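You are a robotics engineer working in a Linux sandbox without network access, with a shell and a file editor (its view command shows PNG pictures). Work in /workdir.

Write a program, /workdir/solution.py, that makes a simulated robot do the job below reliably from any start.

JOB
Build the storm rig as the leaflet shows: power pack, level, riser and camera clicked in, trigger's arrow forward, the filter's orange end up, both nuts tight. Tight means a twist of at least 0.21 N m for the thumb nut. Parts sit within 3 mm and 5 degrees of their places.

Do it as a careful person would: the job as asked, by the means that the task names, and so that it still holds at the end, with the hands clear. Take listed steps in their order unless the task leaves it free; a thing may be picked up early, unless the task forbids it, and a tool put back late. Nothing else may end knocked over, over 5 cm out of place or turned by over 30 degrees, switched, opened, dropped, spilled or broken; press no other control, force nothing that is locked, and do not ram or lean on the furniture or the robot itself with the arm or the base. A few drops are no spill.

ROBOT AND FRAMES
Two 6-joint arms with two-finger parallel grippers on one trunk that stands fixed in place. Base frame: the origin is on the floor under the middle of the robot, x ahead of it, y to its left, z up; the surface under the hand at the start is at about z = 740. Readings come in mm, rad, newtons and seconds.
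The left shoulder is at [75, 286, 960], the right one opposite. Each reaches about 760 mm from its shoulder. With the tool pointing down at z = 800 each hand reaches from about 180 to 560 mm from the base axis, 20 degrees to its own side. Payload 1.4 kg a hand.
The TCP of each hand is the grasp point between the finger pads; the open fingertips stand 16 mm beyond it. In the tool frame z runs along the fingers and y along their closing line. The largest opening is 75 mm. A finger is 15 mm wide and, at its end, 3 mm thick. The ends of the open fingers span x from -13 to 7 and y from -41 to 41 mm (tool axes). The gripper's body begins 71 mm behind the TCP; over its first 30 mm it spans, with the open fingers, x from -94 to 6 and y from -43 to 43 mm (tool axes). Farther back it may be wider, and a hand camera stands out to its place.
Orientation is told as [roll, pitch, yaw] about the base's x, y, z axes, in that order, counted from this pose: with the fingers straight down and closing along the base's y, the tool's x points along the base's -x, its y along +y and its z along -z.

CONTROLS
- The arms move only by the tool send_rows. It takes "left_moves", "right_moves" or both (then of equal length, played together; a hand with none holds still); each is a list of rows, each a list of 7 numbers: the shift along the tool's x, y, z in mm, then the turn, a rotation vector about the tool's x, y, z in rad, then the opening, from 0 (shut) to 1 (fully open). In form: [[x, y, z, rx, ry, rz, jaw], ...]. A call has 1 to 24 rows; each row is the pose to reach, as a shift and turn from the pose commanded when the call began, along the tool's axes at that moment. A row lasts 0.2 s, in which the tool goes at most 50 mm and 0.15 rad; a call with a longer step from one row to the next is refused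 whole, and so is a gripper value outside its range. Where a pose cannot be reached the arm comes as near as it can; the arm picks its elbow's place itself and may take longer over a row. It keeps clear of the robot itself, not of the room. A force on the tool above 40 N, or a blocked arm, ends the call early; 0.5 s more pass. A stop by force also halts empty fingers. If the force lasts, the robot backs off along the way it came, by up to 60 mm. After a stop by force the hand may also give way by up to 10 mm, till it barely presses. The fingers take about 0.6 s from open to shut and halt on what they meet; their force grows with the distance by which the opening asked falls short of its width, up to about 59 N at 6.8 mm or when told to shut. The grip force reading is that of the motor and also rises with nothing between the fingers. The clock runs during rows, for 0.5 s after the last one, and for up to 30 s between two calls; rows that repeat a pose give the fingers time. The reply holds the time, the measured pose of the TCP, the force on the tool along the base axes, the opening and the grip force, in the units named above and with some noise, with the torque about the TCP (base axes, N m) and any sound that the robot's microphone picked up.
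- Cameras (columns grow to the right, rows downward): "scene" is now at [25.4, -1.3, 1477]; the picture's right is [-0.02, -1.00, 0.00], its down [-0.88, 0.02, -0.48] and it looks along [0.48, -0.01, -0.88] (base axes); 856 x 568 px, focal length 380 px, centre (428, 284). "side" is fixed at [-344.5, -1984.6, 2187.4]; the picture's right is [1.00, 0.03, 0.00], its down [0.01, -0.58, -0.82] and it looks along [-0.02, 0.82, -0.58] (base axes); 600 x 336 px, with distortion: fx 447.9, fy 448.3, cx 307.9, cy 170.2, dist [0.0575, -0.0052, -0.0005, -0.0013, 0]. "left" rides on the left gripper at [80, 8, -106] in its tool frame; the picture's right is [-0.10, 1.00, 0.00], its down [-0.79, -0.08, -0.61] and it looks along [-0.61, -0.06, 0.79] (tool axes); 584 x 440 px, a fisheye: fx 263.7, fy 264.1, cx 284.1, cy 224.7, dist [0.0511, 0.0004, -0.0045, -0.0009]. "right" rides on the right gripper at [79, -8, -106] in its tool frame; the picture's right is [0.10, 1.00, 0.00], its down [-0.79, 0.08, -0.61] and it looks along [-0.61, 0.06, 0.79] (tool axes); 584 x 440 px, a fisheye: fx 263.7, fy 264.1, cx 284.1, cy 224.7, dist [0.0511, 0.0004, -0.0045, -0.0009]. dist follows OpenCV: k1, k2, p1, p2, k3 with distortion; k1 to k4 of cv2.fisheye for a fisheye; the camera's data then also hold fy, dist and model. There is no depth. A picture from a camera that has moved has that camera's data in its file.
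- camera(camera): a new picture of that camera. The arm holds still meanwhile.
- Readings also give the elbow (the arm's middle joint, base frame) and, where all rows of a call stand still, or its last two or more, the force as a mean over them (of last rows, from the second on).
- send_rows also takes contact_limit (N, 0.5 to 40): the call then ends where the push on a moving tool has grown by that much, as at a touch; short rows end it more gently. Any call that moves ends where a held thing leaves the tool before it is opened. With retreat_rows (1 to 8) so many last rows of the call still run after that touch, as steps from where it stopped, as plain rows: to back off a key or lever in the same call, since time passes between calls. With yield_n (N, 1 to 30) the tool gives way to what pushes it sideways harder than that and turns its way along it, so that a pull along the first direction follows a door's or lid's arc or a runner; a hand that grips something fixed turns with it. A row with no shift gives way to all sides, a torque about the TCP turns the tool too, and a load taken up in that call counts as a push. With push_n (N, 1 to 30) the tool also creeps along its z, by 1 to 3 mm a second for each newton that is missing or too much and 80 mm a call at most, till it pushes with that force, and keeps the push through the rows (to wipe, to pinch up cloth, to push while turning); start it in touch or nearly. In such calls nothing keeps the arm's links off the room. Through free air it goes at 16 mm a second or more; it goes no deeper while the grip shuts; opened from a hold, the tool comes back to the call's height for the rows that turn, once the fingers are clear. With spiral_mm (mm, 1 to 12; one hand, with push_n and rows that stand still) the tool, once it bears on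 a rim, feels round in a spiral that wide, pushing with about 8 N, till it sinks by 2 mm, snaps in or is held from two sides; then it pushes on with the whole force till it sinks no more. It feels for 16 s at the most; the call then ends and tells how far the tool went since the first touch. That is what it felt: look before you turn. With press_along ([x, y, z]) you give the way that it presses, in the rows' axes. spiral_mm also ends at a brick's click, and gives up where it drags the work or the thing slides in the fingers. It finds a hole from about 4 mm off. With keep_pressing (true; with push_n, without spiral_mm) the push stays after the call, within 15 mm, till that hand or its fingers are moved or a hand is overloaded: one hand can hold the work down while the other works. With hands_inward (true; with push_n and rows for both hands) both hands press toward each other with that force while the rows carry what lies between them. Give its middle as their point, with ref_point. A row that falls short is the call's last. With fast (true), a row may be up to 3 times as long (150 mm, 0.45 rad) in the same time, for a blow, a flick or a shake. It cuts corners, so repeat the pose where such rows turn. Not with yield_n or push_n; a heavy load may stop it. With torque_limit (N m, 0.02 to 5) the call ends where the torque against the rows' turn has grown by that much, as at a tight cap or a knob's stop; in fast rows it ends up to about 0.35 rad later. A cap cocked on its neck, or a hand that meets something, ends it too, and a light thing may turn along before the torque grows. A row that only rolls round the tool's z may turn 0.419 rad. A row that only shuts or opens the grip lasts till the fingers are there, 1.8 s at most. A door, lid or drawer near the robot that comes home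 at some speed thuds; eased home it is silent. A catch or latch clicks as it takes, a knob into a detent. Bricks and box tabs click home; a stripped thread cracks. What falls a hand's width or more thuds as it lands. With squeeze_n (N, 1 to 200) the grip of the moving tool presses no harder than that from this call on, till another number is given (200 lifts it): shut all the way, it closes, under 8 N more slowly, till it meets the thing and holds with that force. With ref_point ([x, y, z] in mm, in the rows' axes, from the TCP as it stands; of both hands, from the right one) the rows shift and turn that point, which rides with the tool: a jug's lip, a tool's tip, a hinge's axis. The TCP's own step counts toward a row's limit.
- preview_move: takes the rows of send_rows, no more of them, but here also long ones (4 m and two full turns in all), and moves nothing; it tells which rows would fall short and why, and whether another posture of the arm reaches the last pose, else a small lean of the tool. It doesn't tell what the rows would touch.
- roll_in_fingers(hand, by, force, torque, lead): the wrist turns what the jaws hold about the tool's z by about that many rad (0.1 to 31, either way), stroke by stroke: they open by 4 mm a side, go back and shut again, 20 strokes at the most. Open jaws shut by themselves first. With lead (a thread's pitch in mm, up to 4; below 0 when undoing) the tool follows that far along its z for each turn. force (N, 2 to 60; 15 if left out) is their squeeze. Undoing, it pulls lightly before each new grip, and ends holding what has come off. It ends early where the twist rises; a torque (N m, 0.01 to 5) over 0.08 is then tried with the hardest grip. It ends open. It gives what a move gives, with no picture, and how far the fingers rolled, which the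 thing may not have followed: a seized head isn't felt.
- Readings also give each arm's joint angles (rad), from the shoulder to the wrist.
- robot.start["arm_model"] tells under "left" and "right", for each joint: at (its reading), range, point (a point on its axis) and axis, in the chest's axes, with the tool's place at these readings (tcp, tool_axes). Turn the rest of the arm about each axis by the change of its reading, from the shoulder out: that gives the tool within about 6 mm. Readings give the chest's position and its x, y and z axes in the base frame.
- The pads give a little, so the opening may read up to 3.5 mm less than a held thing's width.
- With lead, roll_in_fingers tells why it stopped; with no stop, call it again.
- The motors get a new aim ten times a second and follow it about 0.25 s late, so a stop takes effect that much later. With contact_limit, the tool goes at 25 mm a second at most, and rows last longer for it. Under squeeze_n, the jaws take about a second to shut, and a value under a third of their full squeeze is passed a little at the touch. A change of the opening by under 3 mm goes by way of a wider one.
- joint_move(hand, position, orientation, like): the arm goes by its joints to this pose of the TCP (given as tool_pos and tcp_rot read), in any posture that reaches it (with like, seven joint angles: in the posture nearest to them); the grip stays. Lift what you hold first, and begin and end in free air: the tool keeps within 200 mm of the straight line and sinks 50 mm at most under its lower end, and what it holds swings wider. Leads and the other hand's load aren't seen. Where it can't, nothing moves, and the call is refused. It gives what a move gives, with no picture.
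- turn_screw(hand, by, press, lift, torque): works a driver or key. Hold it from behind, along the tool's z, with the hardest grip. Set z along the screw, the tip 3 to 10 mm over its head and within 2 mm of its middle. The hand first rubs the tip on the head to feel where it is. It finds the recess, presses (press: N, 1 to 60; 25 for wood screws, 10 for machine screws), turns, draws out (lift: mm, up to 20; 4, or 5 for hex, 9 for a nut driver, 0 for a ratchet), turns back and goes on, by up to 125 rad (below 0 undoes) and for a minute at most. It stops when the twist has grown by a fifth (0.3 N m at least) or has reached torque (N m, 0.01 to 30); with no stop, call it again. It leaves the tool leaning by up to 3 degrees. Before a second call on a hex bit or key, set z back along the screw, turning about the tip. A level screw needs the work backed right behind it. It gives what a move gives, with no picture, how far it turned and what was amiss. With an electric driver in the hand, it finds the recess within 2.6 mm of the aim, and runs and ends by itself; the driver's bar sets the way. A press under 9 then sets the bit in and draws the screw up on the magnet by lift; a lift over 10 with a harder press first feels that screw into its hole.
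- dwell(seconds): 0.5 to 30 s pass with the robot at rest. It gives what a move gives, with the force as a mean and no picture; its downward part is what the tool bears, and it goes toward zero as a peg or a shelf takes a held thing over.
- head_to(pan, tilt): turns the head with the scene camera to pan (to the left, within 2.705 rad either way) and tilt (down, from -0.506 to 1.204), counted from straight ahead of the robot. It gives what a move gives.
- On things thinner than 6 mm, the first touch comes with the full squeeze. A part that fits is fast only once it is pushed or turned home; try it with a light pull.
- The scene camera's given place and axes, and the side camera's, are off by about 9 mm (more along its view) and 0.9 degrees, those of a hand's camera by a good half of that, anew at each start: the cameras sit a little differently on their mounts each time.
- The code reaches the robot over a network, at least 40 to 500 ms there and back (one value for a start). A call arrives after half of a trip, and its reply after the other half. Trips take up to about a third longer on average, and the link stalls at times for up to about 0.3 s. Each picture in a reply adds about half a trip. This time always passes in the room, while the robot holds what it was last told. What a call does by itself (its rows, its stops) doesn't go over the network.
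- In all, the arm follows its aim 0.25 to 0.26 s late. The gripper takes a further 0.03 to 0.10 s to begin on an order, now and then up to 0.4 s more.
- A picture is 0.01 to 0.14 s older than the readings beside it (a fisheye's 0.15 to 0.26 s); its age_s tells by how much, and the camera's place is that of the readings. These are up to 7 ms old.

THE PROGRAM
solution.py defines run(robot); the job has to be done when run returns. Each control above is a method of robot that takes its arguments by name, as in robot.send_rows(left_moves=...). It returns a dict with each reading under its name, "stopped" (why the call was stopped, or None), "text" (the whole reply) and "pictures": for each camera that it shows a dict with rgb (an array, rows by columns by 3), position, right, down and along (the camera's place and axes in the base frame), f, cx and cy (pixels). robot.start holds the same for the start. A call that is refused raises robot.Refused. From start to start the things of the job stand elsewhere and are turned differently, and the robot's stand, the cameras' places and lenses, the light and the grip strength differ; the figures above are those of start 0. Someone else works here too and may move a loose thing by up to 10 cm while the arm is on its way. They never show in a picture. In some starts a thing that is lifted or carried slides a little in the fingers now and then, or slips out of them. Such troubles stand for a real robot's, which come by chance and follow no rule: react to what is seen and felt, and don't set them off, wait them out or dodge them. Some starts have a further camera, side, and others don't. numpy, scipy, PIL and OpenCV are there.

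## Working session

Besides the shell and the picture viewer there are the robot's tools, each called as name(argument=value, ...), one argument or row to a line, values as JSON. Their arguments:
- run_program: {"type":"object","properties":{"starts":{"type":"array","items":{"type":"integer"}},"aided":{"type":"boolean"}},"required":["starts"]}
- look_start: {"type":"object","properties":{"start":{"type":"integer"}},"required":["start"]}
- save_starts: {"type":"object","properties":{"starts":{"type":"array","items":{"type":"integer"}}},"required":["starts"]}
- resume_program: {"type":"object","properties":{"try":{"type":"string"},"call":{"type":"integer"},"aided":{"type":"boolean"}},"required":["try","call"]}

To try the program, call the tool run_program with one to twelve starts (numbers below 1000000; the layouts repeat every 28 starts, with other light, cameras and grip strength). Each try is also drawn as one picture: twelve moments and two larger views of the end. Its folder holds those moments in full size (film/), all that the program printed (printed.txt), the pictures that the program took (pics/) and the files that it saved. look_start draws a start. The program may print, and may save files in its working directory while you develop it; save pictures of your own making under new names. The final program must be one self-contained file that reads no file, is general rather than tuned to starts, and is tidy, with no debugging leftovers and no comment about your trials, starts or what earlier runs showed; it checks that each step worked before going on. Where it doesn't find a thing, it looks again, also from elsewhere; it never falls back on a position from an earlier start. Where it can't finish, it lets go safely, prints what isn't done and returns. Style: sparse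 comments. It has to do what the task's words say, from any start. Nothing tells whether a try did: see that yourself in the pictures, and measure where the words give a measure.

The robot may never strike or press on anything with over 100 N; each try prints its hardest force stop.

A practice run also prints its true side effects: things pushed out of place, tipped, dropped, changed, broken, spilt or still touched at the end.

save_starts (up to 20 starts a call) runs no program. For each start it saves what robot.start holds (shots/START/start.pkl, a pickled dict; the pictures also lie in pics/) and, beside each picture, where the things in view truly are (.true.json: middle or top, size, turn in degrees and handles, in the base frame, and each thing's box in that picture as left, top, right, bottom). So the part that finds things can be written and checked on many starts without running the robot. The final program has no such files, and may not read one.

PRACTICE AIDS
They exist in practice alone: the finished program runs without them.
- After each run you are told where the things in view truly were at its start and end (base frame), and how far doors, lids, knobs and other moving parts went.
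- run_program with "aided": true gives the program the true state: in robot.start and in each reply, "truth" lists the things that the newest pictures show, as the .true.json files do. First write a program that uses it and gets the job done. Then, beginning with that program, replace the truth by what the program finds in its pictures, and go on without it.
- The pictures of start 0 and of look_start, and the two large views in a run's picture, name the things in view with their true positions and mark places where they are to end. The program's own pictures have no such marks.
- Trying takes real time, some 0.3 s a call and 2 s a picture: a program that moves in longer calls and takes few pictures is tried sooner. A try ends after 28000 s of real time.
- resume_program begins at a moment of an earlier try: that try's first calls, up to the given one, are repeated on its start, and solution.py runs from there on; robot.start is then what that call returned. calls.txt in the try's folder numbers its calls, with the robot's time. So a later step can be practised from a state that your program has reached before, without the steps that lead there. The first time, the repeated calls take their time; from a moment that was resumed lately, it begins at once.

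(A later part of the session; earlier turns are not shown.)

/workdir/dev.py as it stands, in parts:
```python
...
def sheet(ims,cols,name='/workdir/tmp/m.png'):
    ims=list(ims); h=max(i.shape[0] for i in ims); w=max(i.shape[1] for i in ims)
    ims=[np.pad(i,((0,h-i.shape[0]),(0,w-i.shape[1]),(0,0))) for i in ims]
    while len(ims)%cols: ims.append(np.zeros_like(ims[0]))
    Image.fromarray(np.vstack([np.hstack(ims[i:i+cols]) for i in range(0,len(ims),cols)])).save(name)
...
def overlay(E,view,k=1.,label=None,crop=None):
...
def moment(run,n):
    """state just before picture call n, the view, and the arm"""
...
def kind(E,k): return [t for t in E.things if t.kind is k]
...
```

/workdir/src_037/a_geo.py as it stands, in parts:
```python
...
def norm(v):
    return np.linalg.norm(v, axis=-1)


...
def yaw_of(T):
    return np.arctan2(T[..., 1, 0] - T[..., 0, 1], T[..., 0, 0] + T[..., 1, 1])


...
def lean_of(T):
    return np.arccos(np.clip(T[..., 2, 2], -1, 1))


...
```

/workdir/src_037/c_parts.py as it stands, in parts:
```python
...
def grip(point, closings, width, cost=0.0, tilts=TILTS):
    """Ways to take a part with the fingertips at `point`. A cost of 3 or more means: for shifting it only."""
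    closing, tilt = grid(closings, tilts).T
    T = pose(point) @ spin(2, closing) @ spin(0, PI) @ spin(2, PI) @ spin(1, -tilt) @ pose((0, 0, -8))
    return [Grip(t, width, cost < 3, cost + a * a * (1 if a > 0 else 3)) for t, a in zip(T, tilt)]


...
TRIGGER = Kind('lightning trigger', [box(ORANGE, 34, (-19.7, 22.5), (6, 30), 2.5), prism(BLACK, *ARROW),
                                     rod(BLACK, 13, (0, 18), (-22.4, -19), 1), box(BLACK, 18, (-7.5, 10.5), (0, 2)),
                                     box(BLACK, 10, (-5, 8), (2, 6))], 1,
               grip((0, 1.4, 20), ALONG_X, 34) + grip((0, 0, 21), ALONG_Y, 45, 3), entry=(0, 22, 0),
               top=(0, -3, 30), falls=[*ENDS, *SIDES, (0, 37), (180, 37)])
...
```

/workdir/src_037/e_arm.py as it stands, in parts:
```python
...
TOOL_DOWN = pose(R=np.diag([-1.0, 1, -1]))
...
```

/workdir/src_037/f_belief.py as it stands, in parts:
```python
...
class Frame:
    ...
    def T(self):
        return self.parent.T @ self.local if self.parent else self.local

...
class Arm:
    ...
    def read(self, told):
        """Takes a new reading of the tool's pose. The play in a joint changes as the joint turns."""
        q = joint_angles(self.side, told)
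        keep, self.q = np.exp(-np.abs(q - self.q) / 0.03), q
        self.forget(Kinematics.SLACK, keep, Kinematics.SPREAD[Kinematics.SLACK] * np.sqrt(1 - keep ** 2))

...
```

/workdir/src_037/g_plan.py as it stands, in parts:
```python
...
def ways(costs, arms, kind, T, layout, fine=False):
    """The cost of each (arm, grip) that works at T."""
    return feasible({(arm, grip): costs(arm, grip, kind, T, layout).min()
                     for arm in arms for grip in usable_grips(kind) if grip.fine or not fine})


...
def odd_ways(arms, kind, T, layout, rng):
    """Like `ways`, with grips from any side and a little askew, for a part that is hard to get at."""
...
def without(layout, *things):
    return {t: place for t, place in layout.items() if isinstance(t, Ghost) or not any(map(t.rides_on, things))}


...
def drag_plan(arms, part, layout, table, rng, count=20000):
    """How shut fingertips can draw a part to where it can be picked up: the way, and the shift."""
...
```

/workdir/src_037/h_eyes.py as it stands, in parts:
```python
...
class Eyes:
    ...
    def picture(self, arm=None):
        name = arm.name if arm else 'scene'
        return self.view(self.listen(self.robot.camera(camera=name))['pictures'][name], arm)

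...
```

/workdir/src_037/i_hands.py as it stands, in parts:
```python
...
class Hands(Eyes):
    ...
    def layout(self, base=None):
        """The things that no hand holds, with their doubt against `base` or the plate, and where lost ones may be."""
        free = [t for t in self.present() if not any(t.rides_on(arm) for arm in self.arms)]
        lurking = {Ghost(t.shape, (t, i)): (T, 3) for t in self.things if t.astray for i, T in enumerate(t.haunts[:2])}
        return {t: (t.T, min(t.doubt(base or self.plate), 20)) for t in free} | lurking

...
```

```bash
cd /workdir && sed -n 95,110p dev.py | cut -c1-200; cat > tmp/c2.py <<'EOF'
exec(open('dev.py').read())
E,arm,r=moment('037_start143',364)
t=kind(E,TRIGGER)[0]; lay=without(E.layout(t),t)
print(t.T[:3,3],np.degrees(yaw_of(t.T)),E.table,[(u.kind.name,u.T[:2,3].round(),round(d,1)) for u,(T,d) in lay.items() if norm(T[:2,3]-t.T[:2,3])<300])
print(len(ways(pick_costs,E.arms,t.kind,t.T,lay)),len(ways(pick_costs,E.arms,t.kind,t.T,{})),len(odd_ways(E.arms,t.kind,t.T,lay,E.rng)),len(odd_ways(E.arms,t.kind,t.T,{},E.rng)))
t0=time.time(); way,shift=drag_plan(E.arms,t,lay,E.table,E.rng); print(way and (way.cost,np.degrees(lean_of(t.T@way.grip.T@TOOL_DOWN))),shift,time.time()-t0)
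E,arm,r=moment('037_start143',360); v=E.picture(); E2,_,_=moment('037_start143',364); v2=E2.picture()
sheet([overlay(E,v,1.3,360),overlay(E2,v2,1.0,364)],2)
EOF
python tmp/c2.py
```

```text
        if name=='note':
            if r[0]=='state': st=r[1]
            if r[0]=='mark': st=r[3]
        elif 'refused' not in r and r['no']>n: break
    E=thaw(st,R or Still(None)); return E
def tilt(g): return round(float(np.degrees(lean_of(g.T@TOOL_DOWN))))
def wl(found): return sorted((round(float(c),1),a.name[0],tilt(g)) for (a,g),c in found.items())[:8]
Thing.astray=False; Thing.front=0.0
[ 545.99 -638.56  739.93] -153.97232448132246 [[ 240. -800.]
 [ 928.  384.]] [('filter stand', array([ 470., -583.]), np.float64(1.7)), ('filter holder', array([ 343., -553.]), np.float64(2.2)), ('square dark filter', array([ 448., -582.]), np.float64(1.8)), ('tall graduated filter', array([ 491., -582.]), np.float64(1.6))]
0 3 0 42
(np.float64(1.127098385281646), np.float64(36.819468116596795)) [31.08 39.17  0.  ] 0.820991039276123
```

View /workdir/tmp/m.png

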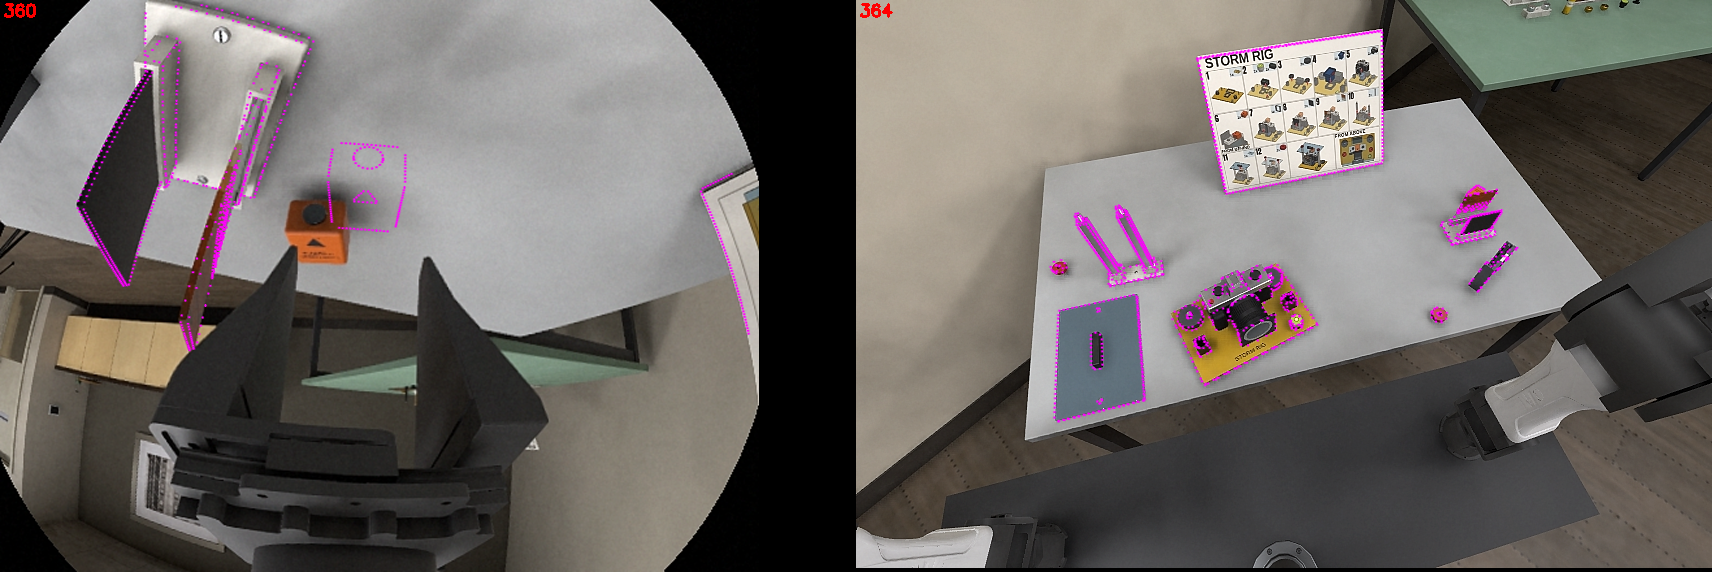

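```bash
cd /workdir && wc -l src/* && cat src/j_skills.py
```

```text
   120 src/a_geo.py
   201 src/b_shape.py
   168 src/c_parts.py
   306 src/d_view.py
   120 src/e_arm.py
   142 src/f_belief.py
   579 src/g_plan.py
   433 src/h_eyes.py
   159 src/i_hands.py
   457 src/j_skills.py
   420 src/k_job.py
  3105 total
# ---------------------------------------------------------------- handling parts

Seat = namedtuple('Seat', 'base at entry drop')
GRIP_SPREAD = np.array([1.0, 0.3, 1.0, 0.01, 0.015, 0.01])
CREEP_SPREAD = np.array([0.3, 0.05, 0.3, 0.002, 0.005, 0.002])
SLIDE_SPREAD = np.array([3, 0.3, 3, 0.01, 0.08, 0.02])
SEAT_SPREAD = np.array([0.4, 0.4, 0.4, 0.006, 0.006, 0.012])
PITCH, THREAD, TIGHT = 1.25, 7.0, 0.29


def short_of(seat, part):
    return (inv(seat.base.T @ seat.at) @ part.T)[:3, 3] @ unit(seat.entry)


def aside_of(seat, part):
    return norm(np.cross((inv(seat.base.T @ seat.at) @ part.T)[:3, 3], unit(seat.entry)))


def mouth_of(seat):
    """How far short of its seat a part has surely entered."""
    return 0.9 * norm(seat.entry) - 3


def lies_in(seat, part):
    return (short_of(seat, part) < mouth_of(seat) and aside_of(seat, part) < 4
            and gap(seat.base.T @ seat.at @ part.kind.twins, part.T)[1].min() < 0.2)


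class Skills(Hands):
    def see_held(self, view, arm, slid):
        """Follows the part in the hand; with `slid` it is also looked for farther down and turned in the fingers."""
        part = arm.held
        self.belief.loosen(arm.grasp.slot, CREEP_SPREAD)
        if slid:
            match, (M, spread) = self.match(view, part), self.expected(view, part)
            downs = unit(np.array([EZ, -EZ @ arm.T[:3, :3] * (1, 0, 1)]))
            moves = np.vstack([*(pose(length * downs) for length in (0, 4, 8, 12, 16)),
                               pose(8 * EZ) @ spin(1, np.array([-0.24, -0.12, 0.12, 0.24])) @ pose(-8 * EZ)])[1:]
            merits = [self.fit(match, inv(view.camera.T) @ arm.T @ move @ inv(arm.T) @ part.T, BETWEEN_VIEWS / 2).merit
                      for move in moves]
            if max(merits) > max(merits[0], self.fit(match, M, spread).merit - 0.1) + 0.18:
                arm.grasp.local = moves[np.argmax(merits)] @ arm.grasp.local
                self.belief.loosen(arm.grasp.slot, SLIDE_SPREAD)
                self.note('slid', untwist(moves[np.argmax(merits)]), np.round(merits, 2).tolist())
        if self.track(view, part, least=0.3) is False and slid:
            self.belief.loosen(arm.grasp.slot, SLIDE_SPREAD)
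            self.track(view, part)

    def watch(self, arm, base=None, slid=False):
        """Looks at the part in the hand and at what it is to meet. A pinched filter shows only edge-on."""
        before = base and base.T
        view, _ = self.look(arm, *filter(None, [base]))
        if not (arm.held.kind in FILTERS and arm.grip.width < 5):
            self.see_held(view, arm, slid)
        if base and (base not in self.present() or norm(base.T[:3, 3] - before[:3, 3]) > 15):
            raise Setback(f'the {base.kind.name} does not stand as expected')

    def witness(self, arm, base):
        """The other hand's camera checks from the side how the part sits in the fingers."""
        other, point = self.other(arm), self.middle(arm.held)
        options = self.viewpoints(other, point, 170, 280, self.obstacles(other), 500)
        sights = unit(apply(other.kin.frames(options)[3], other.camera.local[:3, 3]) - point)
        for q in options[np.argsort(-np.abs(sights @ arm.T[:3, 1]))[:3]]:
            try:
                self.travel(other, q)
            except NoWay:
                continue
            view = self.look(other, base)[0]
            self.see_fingers(view, arm)
            before = arm.grasp.local  # dev
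            self.belief.loosen(arm.grasp.slot, SLIDE_SPREAD)
            self.see_held(view, arm, True)
            self.note('witness', untwist(inv(before) @ arm.grasp.local) * np.r_[1, 1, 1, 57, 57, 57])
            return self.park(other)

    def tool_for(self, arm, T):
        """The tool's pose that brings the held part to T."""
        return T @ inv(arm.held.T) @ arm.T

    def best_twin(self, costs, arm, grip, kind, T, layout):
        for margin in (1, 0):
            found = costs(arm, grip, kind, T, layout, margin)
            if np.isfinite(found.min()):
                return kind.twins[found.argmin()]
        raise Setback(f'there is no room for the hand at the {kind.name}')

    def actual_grip(self, arm):
        return replace(arm.grip, T=inv(arm.held.T) @ arm.T)

    def held_twin(self, costs, arm, T, base=None):
        return self.best_twin(costs, arm, self.actual_grip(arm), arm.held.kind, T, self.layout(base))

    def close_in(self, arm, thing, hold):
        """Brings the open fingers round a thing. `hold` is the tool's pose in the thing's frame."""
        def check():
            seen = self.look(arm, thing)[1][thing]
            if thing.kind.round:
                thing.local = thing.local @ spin(2, yaw_of(inv(thing.T) @ before))
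            unseen = seen is False and not (self.other(arm).held or thing.shows_poorly())
            if unseen or max(gap(before, thing.T) / np.array([18, 0.25])) > 1:
                raise Setback(f'the {thing.kind.name} does not stand as expected')
            q = arm.kin.joints(backed(thing.T @ hold, np.array([0, 15, 30])))
            if clearance(arm, q, arm.jaw, without(self.obstacles(arm, thing), thing))[0].min() < -5:
                raise Setback(f'something stands in the way to the {thing.kind.name}')
        before = thing.T
        self.go(arm, backed(thing.T @ hold, BACK_OFF))
        check()
        self.reach(arm, backed(thing.T @ hold, BACK_OFF - 5), 8)
        self.reach(arm, backed(thing.T @ hold, 26), 3, 10)
        check()
        if gap(arm.T, backed(thing.T @ hold, 26))[0] > 4:
            self.reach(arm, backed(thing.T @ hold, 26), 3, 10)
        if arm.grip.width == FULL_OPENING:
            return self.straddle(arm, thing, thing.T @ hold)
        if self.straight(arm, thing.T @ hold, 6, contact_limit=14):
            self.straight(arm, backed(arm.T, 5), 6)
        self.reach(arm, thing.T @ hold, 1.3, 6, contact_limit=14)

    def straddle(self, arm, part, T, roll=0.08):
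        """One fingertip pushes a flat filter along; the other is then rolled down past its far edge."""
        def rolled(angles):
            return tip @ twist(np.multiply.outer(angles, np.r_[0, 0, 0, np.cross(EY, down)])) @ inv(tip)
        tip, down = pose((0, FULL_OPENING / 2, FINGER[0, 0])), -EZ @ T[:3, :3]
        self.reach(arm, raised(T @ pose(5 * EY) @ rolled(roll), 3), 1.2, 4)
        self.straight(arm, raised(arm.T, -10), 2, contact_limit=3)
        self.press(arm, -EZ, 2, 4)
        self.note('tip down', apply(arm.T, [[0, 37.5, 16], [0, -37.5, 16]]))
        along = -T[:3, 1] @ arm.T[:3, :3]
        self.play(arm, line(np.eye(4), pose(20 * along), 12), push_n=2, press_along=down.tolist())
        self.note('pushed', apply(arm.T, [[0, 37.5, 16], [0, -37.5, 16]]))
        share = np.linspace(0.1, 1, 10)
        self.play(arm, pose(np.outer(share, 3 * along)) @ rolled(-roll * share), push_n=10, press_along=down.tolist())
        self.note('rolled', apply(arm.T, [[0, 37.5, 16], [0, -37.5, 16]]))
        part.local = pose(T[:3, 1] * ((arm.T - T)[:3, 3] @ T[:3, 1])) @ part.local

    def toward(self, arm, T):
        """Goes straight toward T, as far as the arm reaches."""
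        path = line(arm.T, T, int(gap(arm.T, T)[0]))
        path = path[np.cumprod(joint_room(arm.kin.joints(path)) > 0) > 0]
        if len(path):
            self.straight(arm, path[-1], 14)

    def back_off(self, arm, distance=BACK_OFF):
        self.toward(arm, backed(arm.T, distance))

    def let_go(self, arm, play=4.0, distance=BACK_OFF):
        arm.held = None
        self.set_jaw(arm, open_for(arm.grip, play))
        arm.bear(0)
        self.back_off(arm, distance)

    def take_hold(self, part, way, hold=None):
        arm, grip, kind = way.arm, way.grip, part.kind
        if hold is None:
            layout = without(self.layout(part), part)
            hold = self.best_twin(pick_costs, arm, grip.closing(), kind, part.T, layout) @ grip.T
        arm.jaw, arm.grip, closing = open_for(grip), grip, replace(grip, T=hold).closing().T
        self.close_in(arm, part, closing)
        offset = untwist(inv(arm.T) @ part.T @ closing) * (1, 0, 1, 0, 1, 0)
        self.set_jaw(arm, 0)
        if not arm.holds():
            self.let_go(arm, 9)
            raise Setback(f'the fingers did not get hold of the {kind.name}')
        arm.held, arm.aim, arm.failures = part, arm.told(arm.q), 0
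        arm.sure = grip.fine and isinstance(part.parent, (Thing, type(None))) and not part.fallen
        arm.grasp.reset(arm, twist(offset), GRIP_SPREAD * (1 if arm.sure else (2, 2, 2, 4, 3, 4)))
        part.reset(arm.grasp, inv(grip.T), np.zeros(6))
        arm.bear(kind.mass)

    def pick(self, part, way):
        kind, seated = part.kind, part.rides_on(self.plate)
        self.take_hold(part, way)
        part.haunts, sunk = [part.T], max(TABLE - apply(part.T, part.shape.skin)[:, 2].min(), 0)
        lift = part.T[:3, :3] @ seat_offsets(kind)[2] if seated else lift_offsets(kind)[-1] + sunk * EZ
        self.reach(way.arm, pose(lift) @ way.arm.T, 4, 8)
        if kind in RACKED:
            self.toward(way.arm, raised(way.arm.T, 18))

    def put_down(self, arm, spot):
        part = arm.held
        spot = spot @ self.held_twin(pick_costs, arm, spot)
        self.go(arm, self.tool_for(arm, raised(spot, 22)))
        self.watch(arm, slid=True)
        layout = self.layout(part)
        things, table, _ = clearance(arm, arm.kin.joints(self.tool_for(arm, spot))[None], arm.opening, layout)
        if flat_distances(layout, apply(spot, part.shape.skin)).min() < -2 or things[0] < -6 or table[0] < -4:
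            raise Setback(f'there is no room to set the {part.kind.name} down')
        self.reach(arm, self.tool_for(arm, raised(spot, 5)), 2, 8, contact_limit=16)
        if self.straight(arm, self.tool_for(arm, raised(spot, -5)), 3, contact_limit=5) and (part.T - spot)[2, 3] > 3:
            self.press(arm, -EZ, 4)
        part.fallen = lean_of(spot) > 0.05
        if part.fallen:
            part.reset(None, spot, ADRIFT)
        else:
            part.reset(None, levelled(part.T), on_table(3, 0.04))
        part.setbacks.clear()
        self.let_go(arm, 8)
        if self.look(arm, part)[1][part] is False:
            part.lose(fallen=True)
            raise Setback(f'the {part.kind.name} did not stay as it was set down')

    def pass_on(self, plan):
        """One hand takes a part over from the other."""
        giver = plan.give.arm
        self.go(giver, self.tool_for(giver, plan.T))
        self.watch(giver, slid=True)
        self.take_hold(giver.held, plan.take, plan.hold)
        self.let_go(giver, 9)

    def slide_plate(self, way, goal):
        """The plate is too heavy to carry: the hand takes half of its weight and slides it. The arm is springy."""
        arm, plate = way.arm, self.plate
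        self.take_hold(plate, way)
        try:
            stopped = self.straight(arm, raised(arm.T, 8), 6)
            for _ in range(36):
                here, strain = levelled(plate.T), inv(arm.aim) @ arm.told(arm.q)
                steps = max(gap(here, goal) / np.array([18, 0.09]))
                if stopped or steps < 0.25 or norm(strain[:3, 3]) > 85:
                    break
                stopped = self.straight(arm, slide(here, goal, int(steps) + 2)[1] @ inv(here) @ arm.T, 10)
            self.note('strain', untwist(strain) * np.r_[1, 1, 1, 57, 57, 57], _)
            if not stopped:
                self.play(arm, line(np.eye(4), inv(arm.aim) @ arm.told(arm.q), 12))
        finally:
            plate.reset(None, levelled(plate.T), on_table(5, 0.05))
            plate.known, plate.fallen = True, False
            self.let_go(arm, 8)
        self.look(arm, plate)

    def drag(self, part, way, shift):
        """Draws a part over the table with shut fingertips."""
        arm, before = way.arm, part.T
        arm.jaw = 0
        self.go(arm, raised(part.T @ way.grip.T, 25))
        for height in (12, 5):
            unseen = self.look(arm, part)[1][part] is False and not part.shows_poorly()
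            moved = self.middle(part) - apply(before, part.shape.middle)
            if unseen or norm(moved) > 18:
                raise Setback(f'the {part.kind.name} does not stand as expected')
            self.reach(arm, pose(moved + height * EZ) @ before @ way.grip.T, 1.0, 6)
        self.straight(arm, raised(arm.T, -12), 3, contact_limit=4)
        self.press(arm, -EZ, 8)
        start = arm.T
        for share in np.linspace(0, 1, int(norm(shift) / 25) + 2)[1:]:
            self.straight(arm, pose(share * shift + (arm.T - start)[2, 3] * EZ) @ start, 6, push_n=8,
                          press_along=(-EZ @ arm.T[:3, :3]).tolist())
        spread = adjoint(inv(pose(R=part.T[:3, :3]))) * on_table(10, 0.2)
        part.reset(None, pose((arm.T - start)[:3, 3] * (1, 1, 0)) @ part.T, spread)
        self.reach(arm, raised(arm.T, 25), 5, 10)
        if not self.look(arm, part)[1][part] and part.fallen:
            raise Setback(f'the {part.kind.name} has not moved as expected')

    # -- fitting

    def press(self, arm, direction, force, rows=6, **options):
        along = direction @ arm.T[:3, :3]
        return self.play(arm, [np.eye(4)] * rows, push_n=force, press_along=along.tolist(), **options)

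    def slide_in(self, arm, seat):
        """Leads the held part sideways into its seat, rocking it. Force would wedge it or tip the rig."""
        inward = -seat.base.T[:3, :3] @ unit(seat.entry)
        along, across, up = np.array([inward, np.cross(inward, EZ), EZ]) @ arm.T[:3, :3]
        share, lead, stalls = np.linspace(0.1, 1, 10)[:, None], 0.0, 0
        wave = np.sin(2 * PI * share)
        while stalls < 3 and (short := short_of(seat, arm.held)) > -0.5:
            step = min(short + 7, 11) - lead
            feel = 1.2 * stalls * (wave * across + np.sin(4 * PI * share) * up)
            self.play(arm, twist(np.c_[share * step * along + feel, 0.045 * (short < 15) * wave * across]))
            gone = short - short_of(seat, arm.held)
            lead, stalls = lead + step - gone, stalls + (gone < 1.5)
            self.note('led', short - gone, lead)
        self.play(arm, line(np.eye(4), pose(-0.7 * lead * along), 4))

    def press_home(self, arm, part, clicks):
        """Presses on a part's top with shut fingertips; it then lies flat in its seat."""
        def over(height):
            return backed(pose(apply(part.T, part.kind.top) + height * EZ, turn), FINGER[0, 0])
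        turn = arm.T[:3, :3]
        self.set_jaw(arm, 0)
        self.reach(arm, over(20), 3, 12)
        self.look(arm, part)
        self.reach(arm, over(8), 1.5, 8)
        self.straight(arm, over(-4), 3, contact_limit=5)
        for force in (12, 18, 24) if clicks else (8,):
            if not self.clicked():
                self.press(arm, -EZ, force, 8)
        self.reach(arm, over(30), 6, 10)

    def lower_in(self, arm, seat, T):
        """Lowers the held part into its seat, feeling for it if need be. Gives how far short it first touched."""
        down, part = -seat.base.T[:3, 2], arm.held
        self.straight(arm, T, 3, contact_limit=6)
        touch = short_of(seat, part)
        self.note('lowered', (inv(seat.base.T @ seat.at) @ part.T)[:3, 3])
        if touch > max(mouth_of(seat), seat.drop + 3):
            self.press(arm, down, 10 if part.kind.clicks else 8, spiral_mm=3)
            self.note('spiral', (inv(seat.base.T @ seat.at) @ part.T)[:3, 3])
        if not (seat.drop or self.clicked() or short_of(seat, part) > mouth_of(seat)):
            self.press(arm, down, 12 if part.kind.clicks else 6, 8)
        return touch

    def engage(self, arm, seat, twin, aside, unsure):
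        """One try at working the held part into its seat, aimed `aside` of the middle."""
        kind, (base, at, entry, drop) = arm.held.kind, seat
        depth, out = norm(entry), unit(entry)

        def tool(distance, up=0.0):
            return self.tool_for(arm, base.T @ at @ pose(distance * out + up * EZ + aside) @ twin)
        self.go(arm, tool(depth + HOVER, 10))
        self.catch = None
        self.watch(arm, base, slid=True)
        if unsure:
            self.witness(arm, base)
        # That a long part has slid hardly shows.
        spare = 3.5 * (kind in RACKED)
        for height, within, speed in ((6, 1.5, 8), (3, 0.9, 4)):
            self.reach(arm, tool(depth + height + spare), within, speed, contact_limit=16)
            if arm.borne and out[2]:
                return arm.regard_slid(short_of(seat, arm.held) - depth)
            self.watch(arm, base)
        self.note('aimed', (inv(base.T @ at) @ arm.held.T)[:3, 3])
        self.reach(arm, tool(depth + 2.5 + spare), 0.9, 4)
        touch = self.lower_in(arm, seat, tool(drop - 2)) if out[2] else self.slide_in(arm, seat)
        self.watch(arm, base)
        self.note('seen', (inv(base.T @ at) @ arm.held.T)[:3, 3])
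        if short_of(seat, arm.held) > depth + 1 and out[2]:
            arm.regard_slid(touch - depth)

    def insert(self, arm, seat):
        """Brings the held part into a seat, which lies at `at` in the frame of `base`, and leaves it there."""
        part, (base, at, entry, drop) = arm.held, seat
        twin, out = self.held_twin(seat_costs, arm, base.T @ at, base), unit(entry)
        part.haunts[1:] = [base.T @ at @ pose(share * entry) @ twin for share in (0, 0.5, 1)]
        for attempt in range(4):
            doubts = attempt + arm.failures + (part.kind in RACKED) * (2 - arm.sure)
            self.engage(arm, seat, twin, np.cross(out, self.rng.normal(size=3)) * 0.5 * (attempt > 1), doubts > 1)
            short = short_of(seat, part)
            if self.clicked() or short < max(drop + 4, mouth_of(seat) * (attempt > 0)) and aside_of(seat, part) < 8:
                self.set_seated(part, seat)
                self.let_go(arm, distance=NUT_BACK_OFF if part.kind is NUT else BACK_OFF)
                return self.finish(arm, part, seat, short > drop + 3)
            self.reach(arm, pose((norm(entry) + HOVER - short) * base.T[:3, :3] @ out) @ arm.T, 4, 8)
        raise Setback(f'the {part.kind.name} did not go home')

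    def set_seated(self, part, seat):
        out, short = unit(seat.entry), short_of(seat, part) * (part.kind is NUT)
        twin = min(part.kind.twins, key=lambda twin: gap(seat.base.T @ seat.at @ twin, part.T)[1])
        part.reset(seat.base, seat.at @ pose(short * out) @ twin, SEAT_SPREAD + 1.5 * np.r_[out, 0, 0, 0])
        part.fallen = False

    def favoured(self, view, part):
        return bool(self.match(view, part).favour(inv(view.camera.T) @ part.T) > -0.3)

    def confirm(self, arm, part, seen):
        """Looks from other sides for a part that hasn't shown in its seat. A filter shows best from the front."""
        eyes, face, verdicts = [arm.camera.T[:3, 3]], -self.plate.T[:3, 1] * (part.kind in FILTERS), [seen]
        for _ in range(3):
            view = self.visit(self.arms, self.middle(part), (170, 260), eyes, face)
            if view:
                eyes.append(view.camera.T[:3, 3])
                verdicts.append(self.track(view, part) and self.favoured(view, part))
                self.note('confirm', verdicts[-1], self.match(view, part).favour(inv(view.camera.T) @ part.T))
                if verdicts[-1]:
                    return
        if False in verdicts:
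            part.lose(fallen=True)
            raise Setback(f'the {part.kind.name} is not in its seat')

    def finish(self, arm, part, seat, doubtful):
        """Checks a part that has been left in its seat, and presses it home if need be."""
        kind, seen = part.kind, self.look(arm, part)[1][part]
        self.note('left', (inv(seat.base.T @ seat.at) @ part.T)[:3, 3], self.catch, seen)
        high = not self.clicked() if kind.clicks else doubtful or seen is False or short_of(seat, part) > 2
        if high and kind.top and seat.entry[2]:
            with contextlib.suppress(Setback):
                self.press_home(arm, part, kind.clicks)
            seen = self.look(arm, part)[1][part]
            self.note('pressed home', (inv(seat.base.T @ seat.at) @ part.T)[:3, 3], self.catch, seen)
        if kind.clicks and self.clicked():
            return
        if not seen:
            self.confirm(arm, part, seen)
        if kind.clicks or kind is not NUT and short_of(seat, part) > (1.8 if kind is TRIGGER else 3):
            raise Setback(f'the {kind.name} is not home')

    # -- screwing

    def twist_on(self, arm, rows):
        return float(np.dot(self.play(arm, rows)[arm.name + '_ft_torque'], -arm.T[:3, 2]))

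    def stroke_range(self, arm, nut, seat, grip):
        """The longest run of turns about a nut, clockwise, that the hand has room for."""
        yaws = np.arange(0, -4 * PI, -0.035)
        tools = pose(apply(seat.base.T @ seat.at, THREAD * EZ)) @ spin(2, yaws) @ grip.T
        free = set(roomy(arm, tools, open_for(grip, 5), without(self.layout(nut), nut))[0])
        runs = [list(run) for fits, run in itertools.groupby(range(len(yaws)), free.__contains__) if fits]
        return yaws[max(runs, key=len, default=[])]

    def snug(self, arm, tools, friction):
        """Turns on in small steps while the twist grows. True once the nut is tight."""
        twists = []
        for before, T in itertools.pairwise(arm.told(arm.kin.joints(tools))):
            twists.append(self.twist_on(arm, [inv(before) @ T] * 2) - friction)
            if len(twists) > 2 and np.mean(twists[-3:]) > TIGHT:
                self.note('snug', np.round(twists, 2).tolist())
                return True
            if len(twists) > 11 and np.mean(twists[-3:]) < 0.06:
                break
        self.note('not snug', np.round(twists, 2).tolist())
        return False

    def screw(self, nut, seat):
        """Runs a nut down its stud stroke by stroke, and tightens it."""
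        def tools(turns):
            return pose(nut.T[:3, 3]) @ spin(2, turns) @ grip.T

        def place():
            return np.abs(wrap(yaws - yaw_of(arm.T @ inv(grip.T)))).argmin()
        grip, frictions = usable_grips(NUT)[0], []
        ranges = {arm: self.stroke_range(arm, nut, seat, grip) for arm in self.arms}
        arm, yaws = max(ranges.items(), key=lambda item: len(item[1]))
        if len(yaws) < 25:
            raise Setback('there is no room to turn the nut')
        arm.grip, arm.jaw = grip, open_for(grip, 5)
        above = raised(tools(yaws), NUT_BACK_OFF - 8)
        self.go(arm, above[np.minimum(joint_room(arm.kin.joints(above)), 0.15).argmax()])
        self.look(arm, nut)
        self.reach(arm, tools(yaws[place()]), 2, 6, contact_limit=10)
        for _ in range(int(3 * THREAD / PITCH * 2 * PI / np.ptp(yaws))):
            self.follow(arm, arm.kin.joints(tools(yaws[place()::-1])))
            self.look(arm, nut)
            self.reach(arm, tools(yaws[0]), 1.2, 6)
            self.set_jaw(arm, 0)
            if not arm.holds():
                self.let_go(arm, 5, NUT_BACK_OFF)
                self.confirm(arm, nut, None)
                raise Setback('the fingers did not get hold of the nut')
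            helix = raised(tools(yaws), (yaws - yaws[0]) * PITCH / (2 * PI) - 0.5)
            tight = False
            if self.follow(arm, arm.kin.joints(helix), torque_limit=0.12):
                tight = self.snug(arm, helix[place():], np.median(frictions or 0.08))
            else:
                frictions.append(self.twist_on(arm, [np.eye(4)]))
            nut.local = raised(nut.local, (yaws[place()] - yaws[0]) * PITCH / (2 * PI))
            self.belief.loosen(nut.slot, [0.3, 0.3, 0.4, 0, 0, 0])
            self.note('stroke', np.ptp(yaws), (inv(seat.at) @ nut.local)[:3, 3], np.round(frictions[-1:], 2).tolist())
            self.set_jaw(arm, open_for(grip, 5))
            if tight:
                self.back_off(arm, NUT_BACK_OFF)
                self.look(arm, nut)
                if (inv(seat.at) @ nut.local)[2, 3] > 3:
                    raise Setback('the nut binds before it bears on the roof')
                return
        raise Setback('the nut does not get tight')
```

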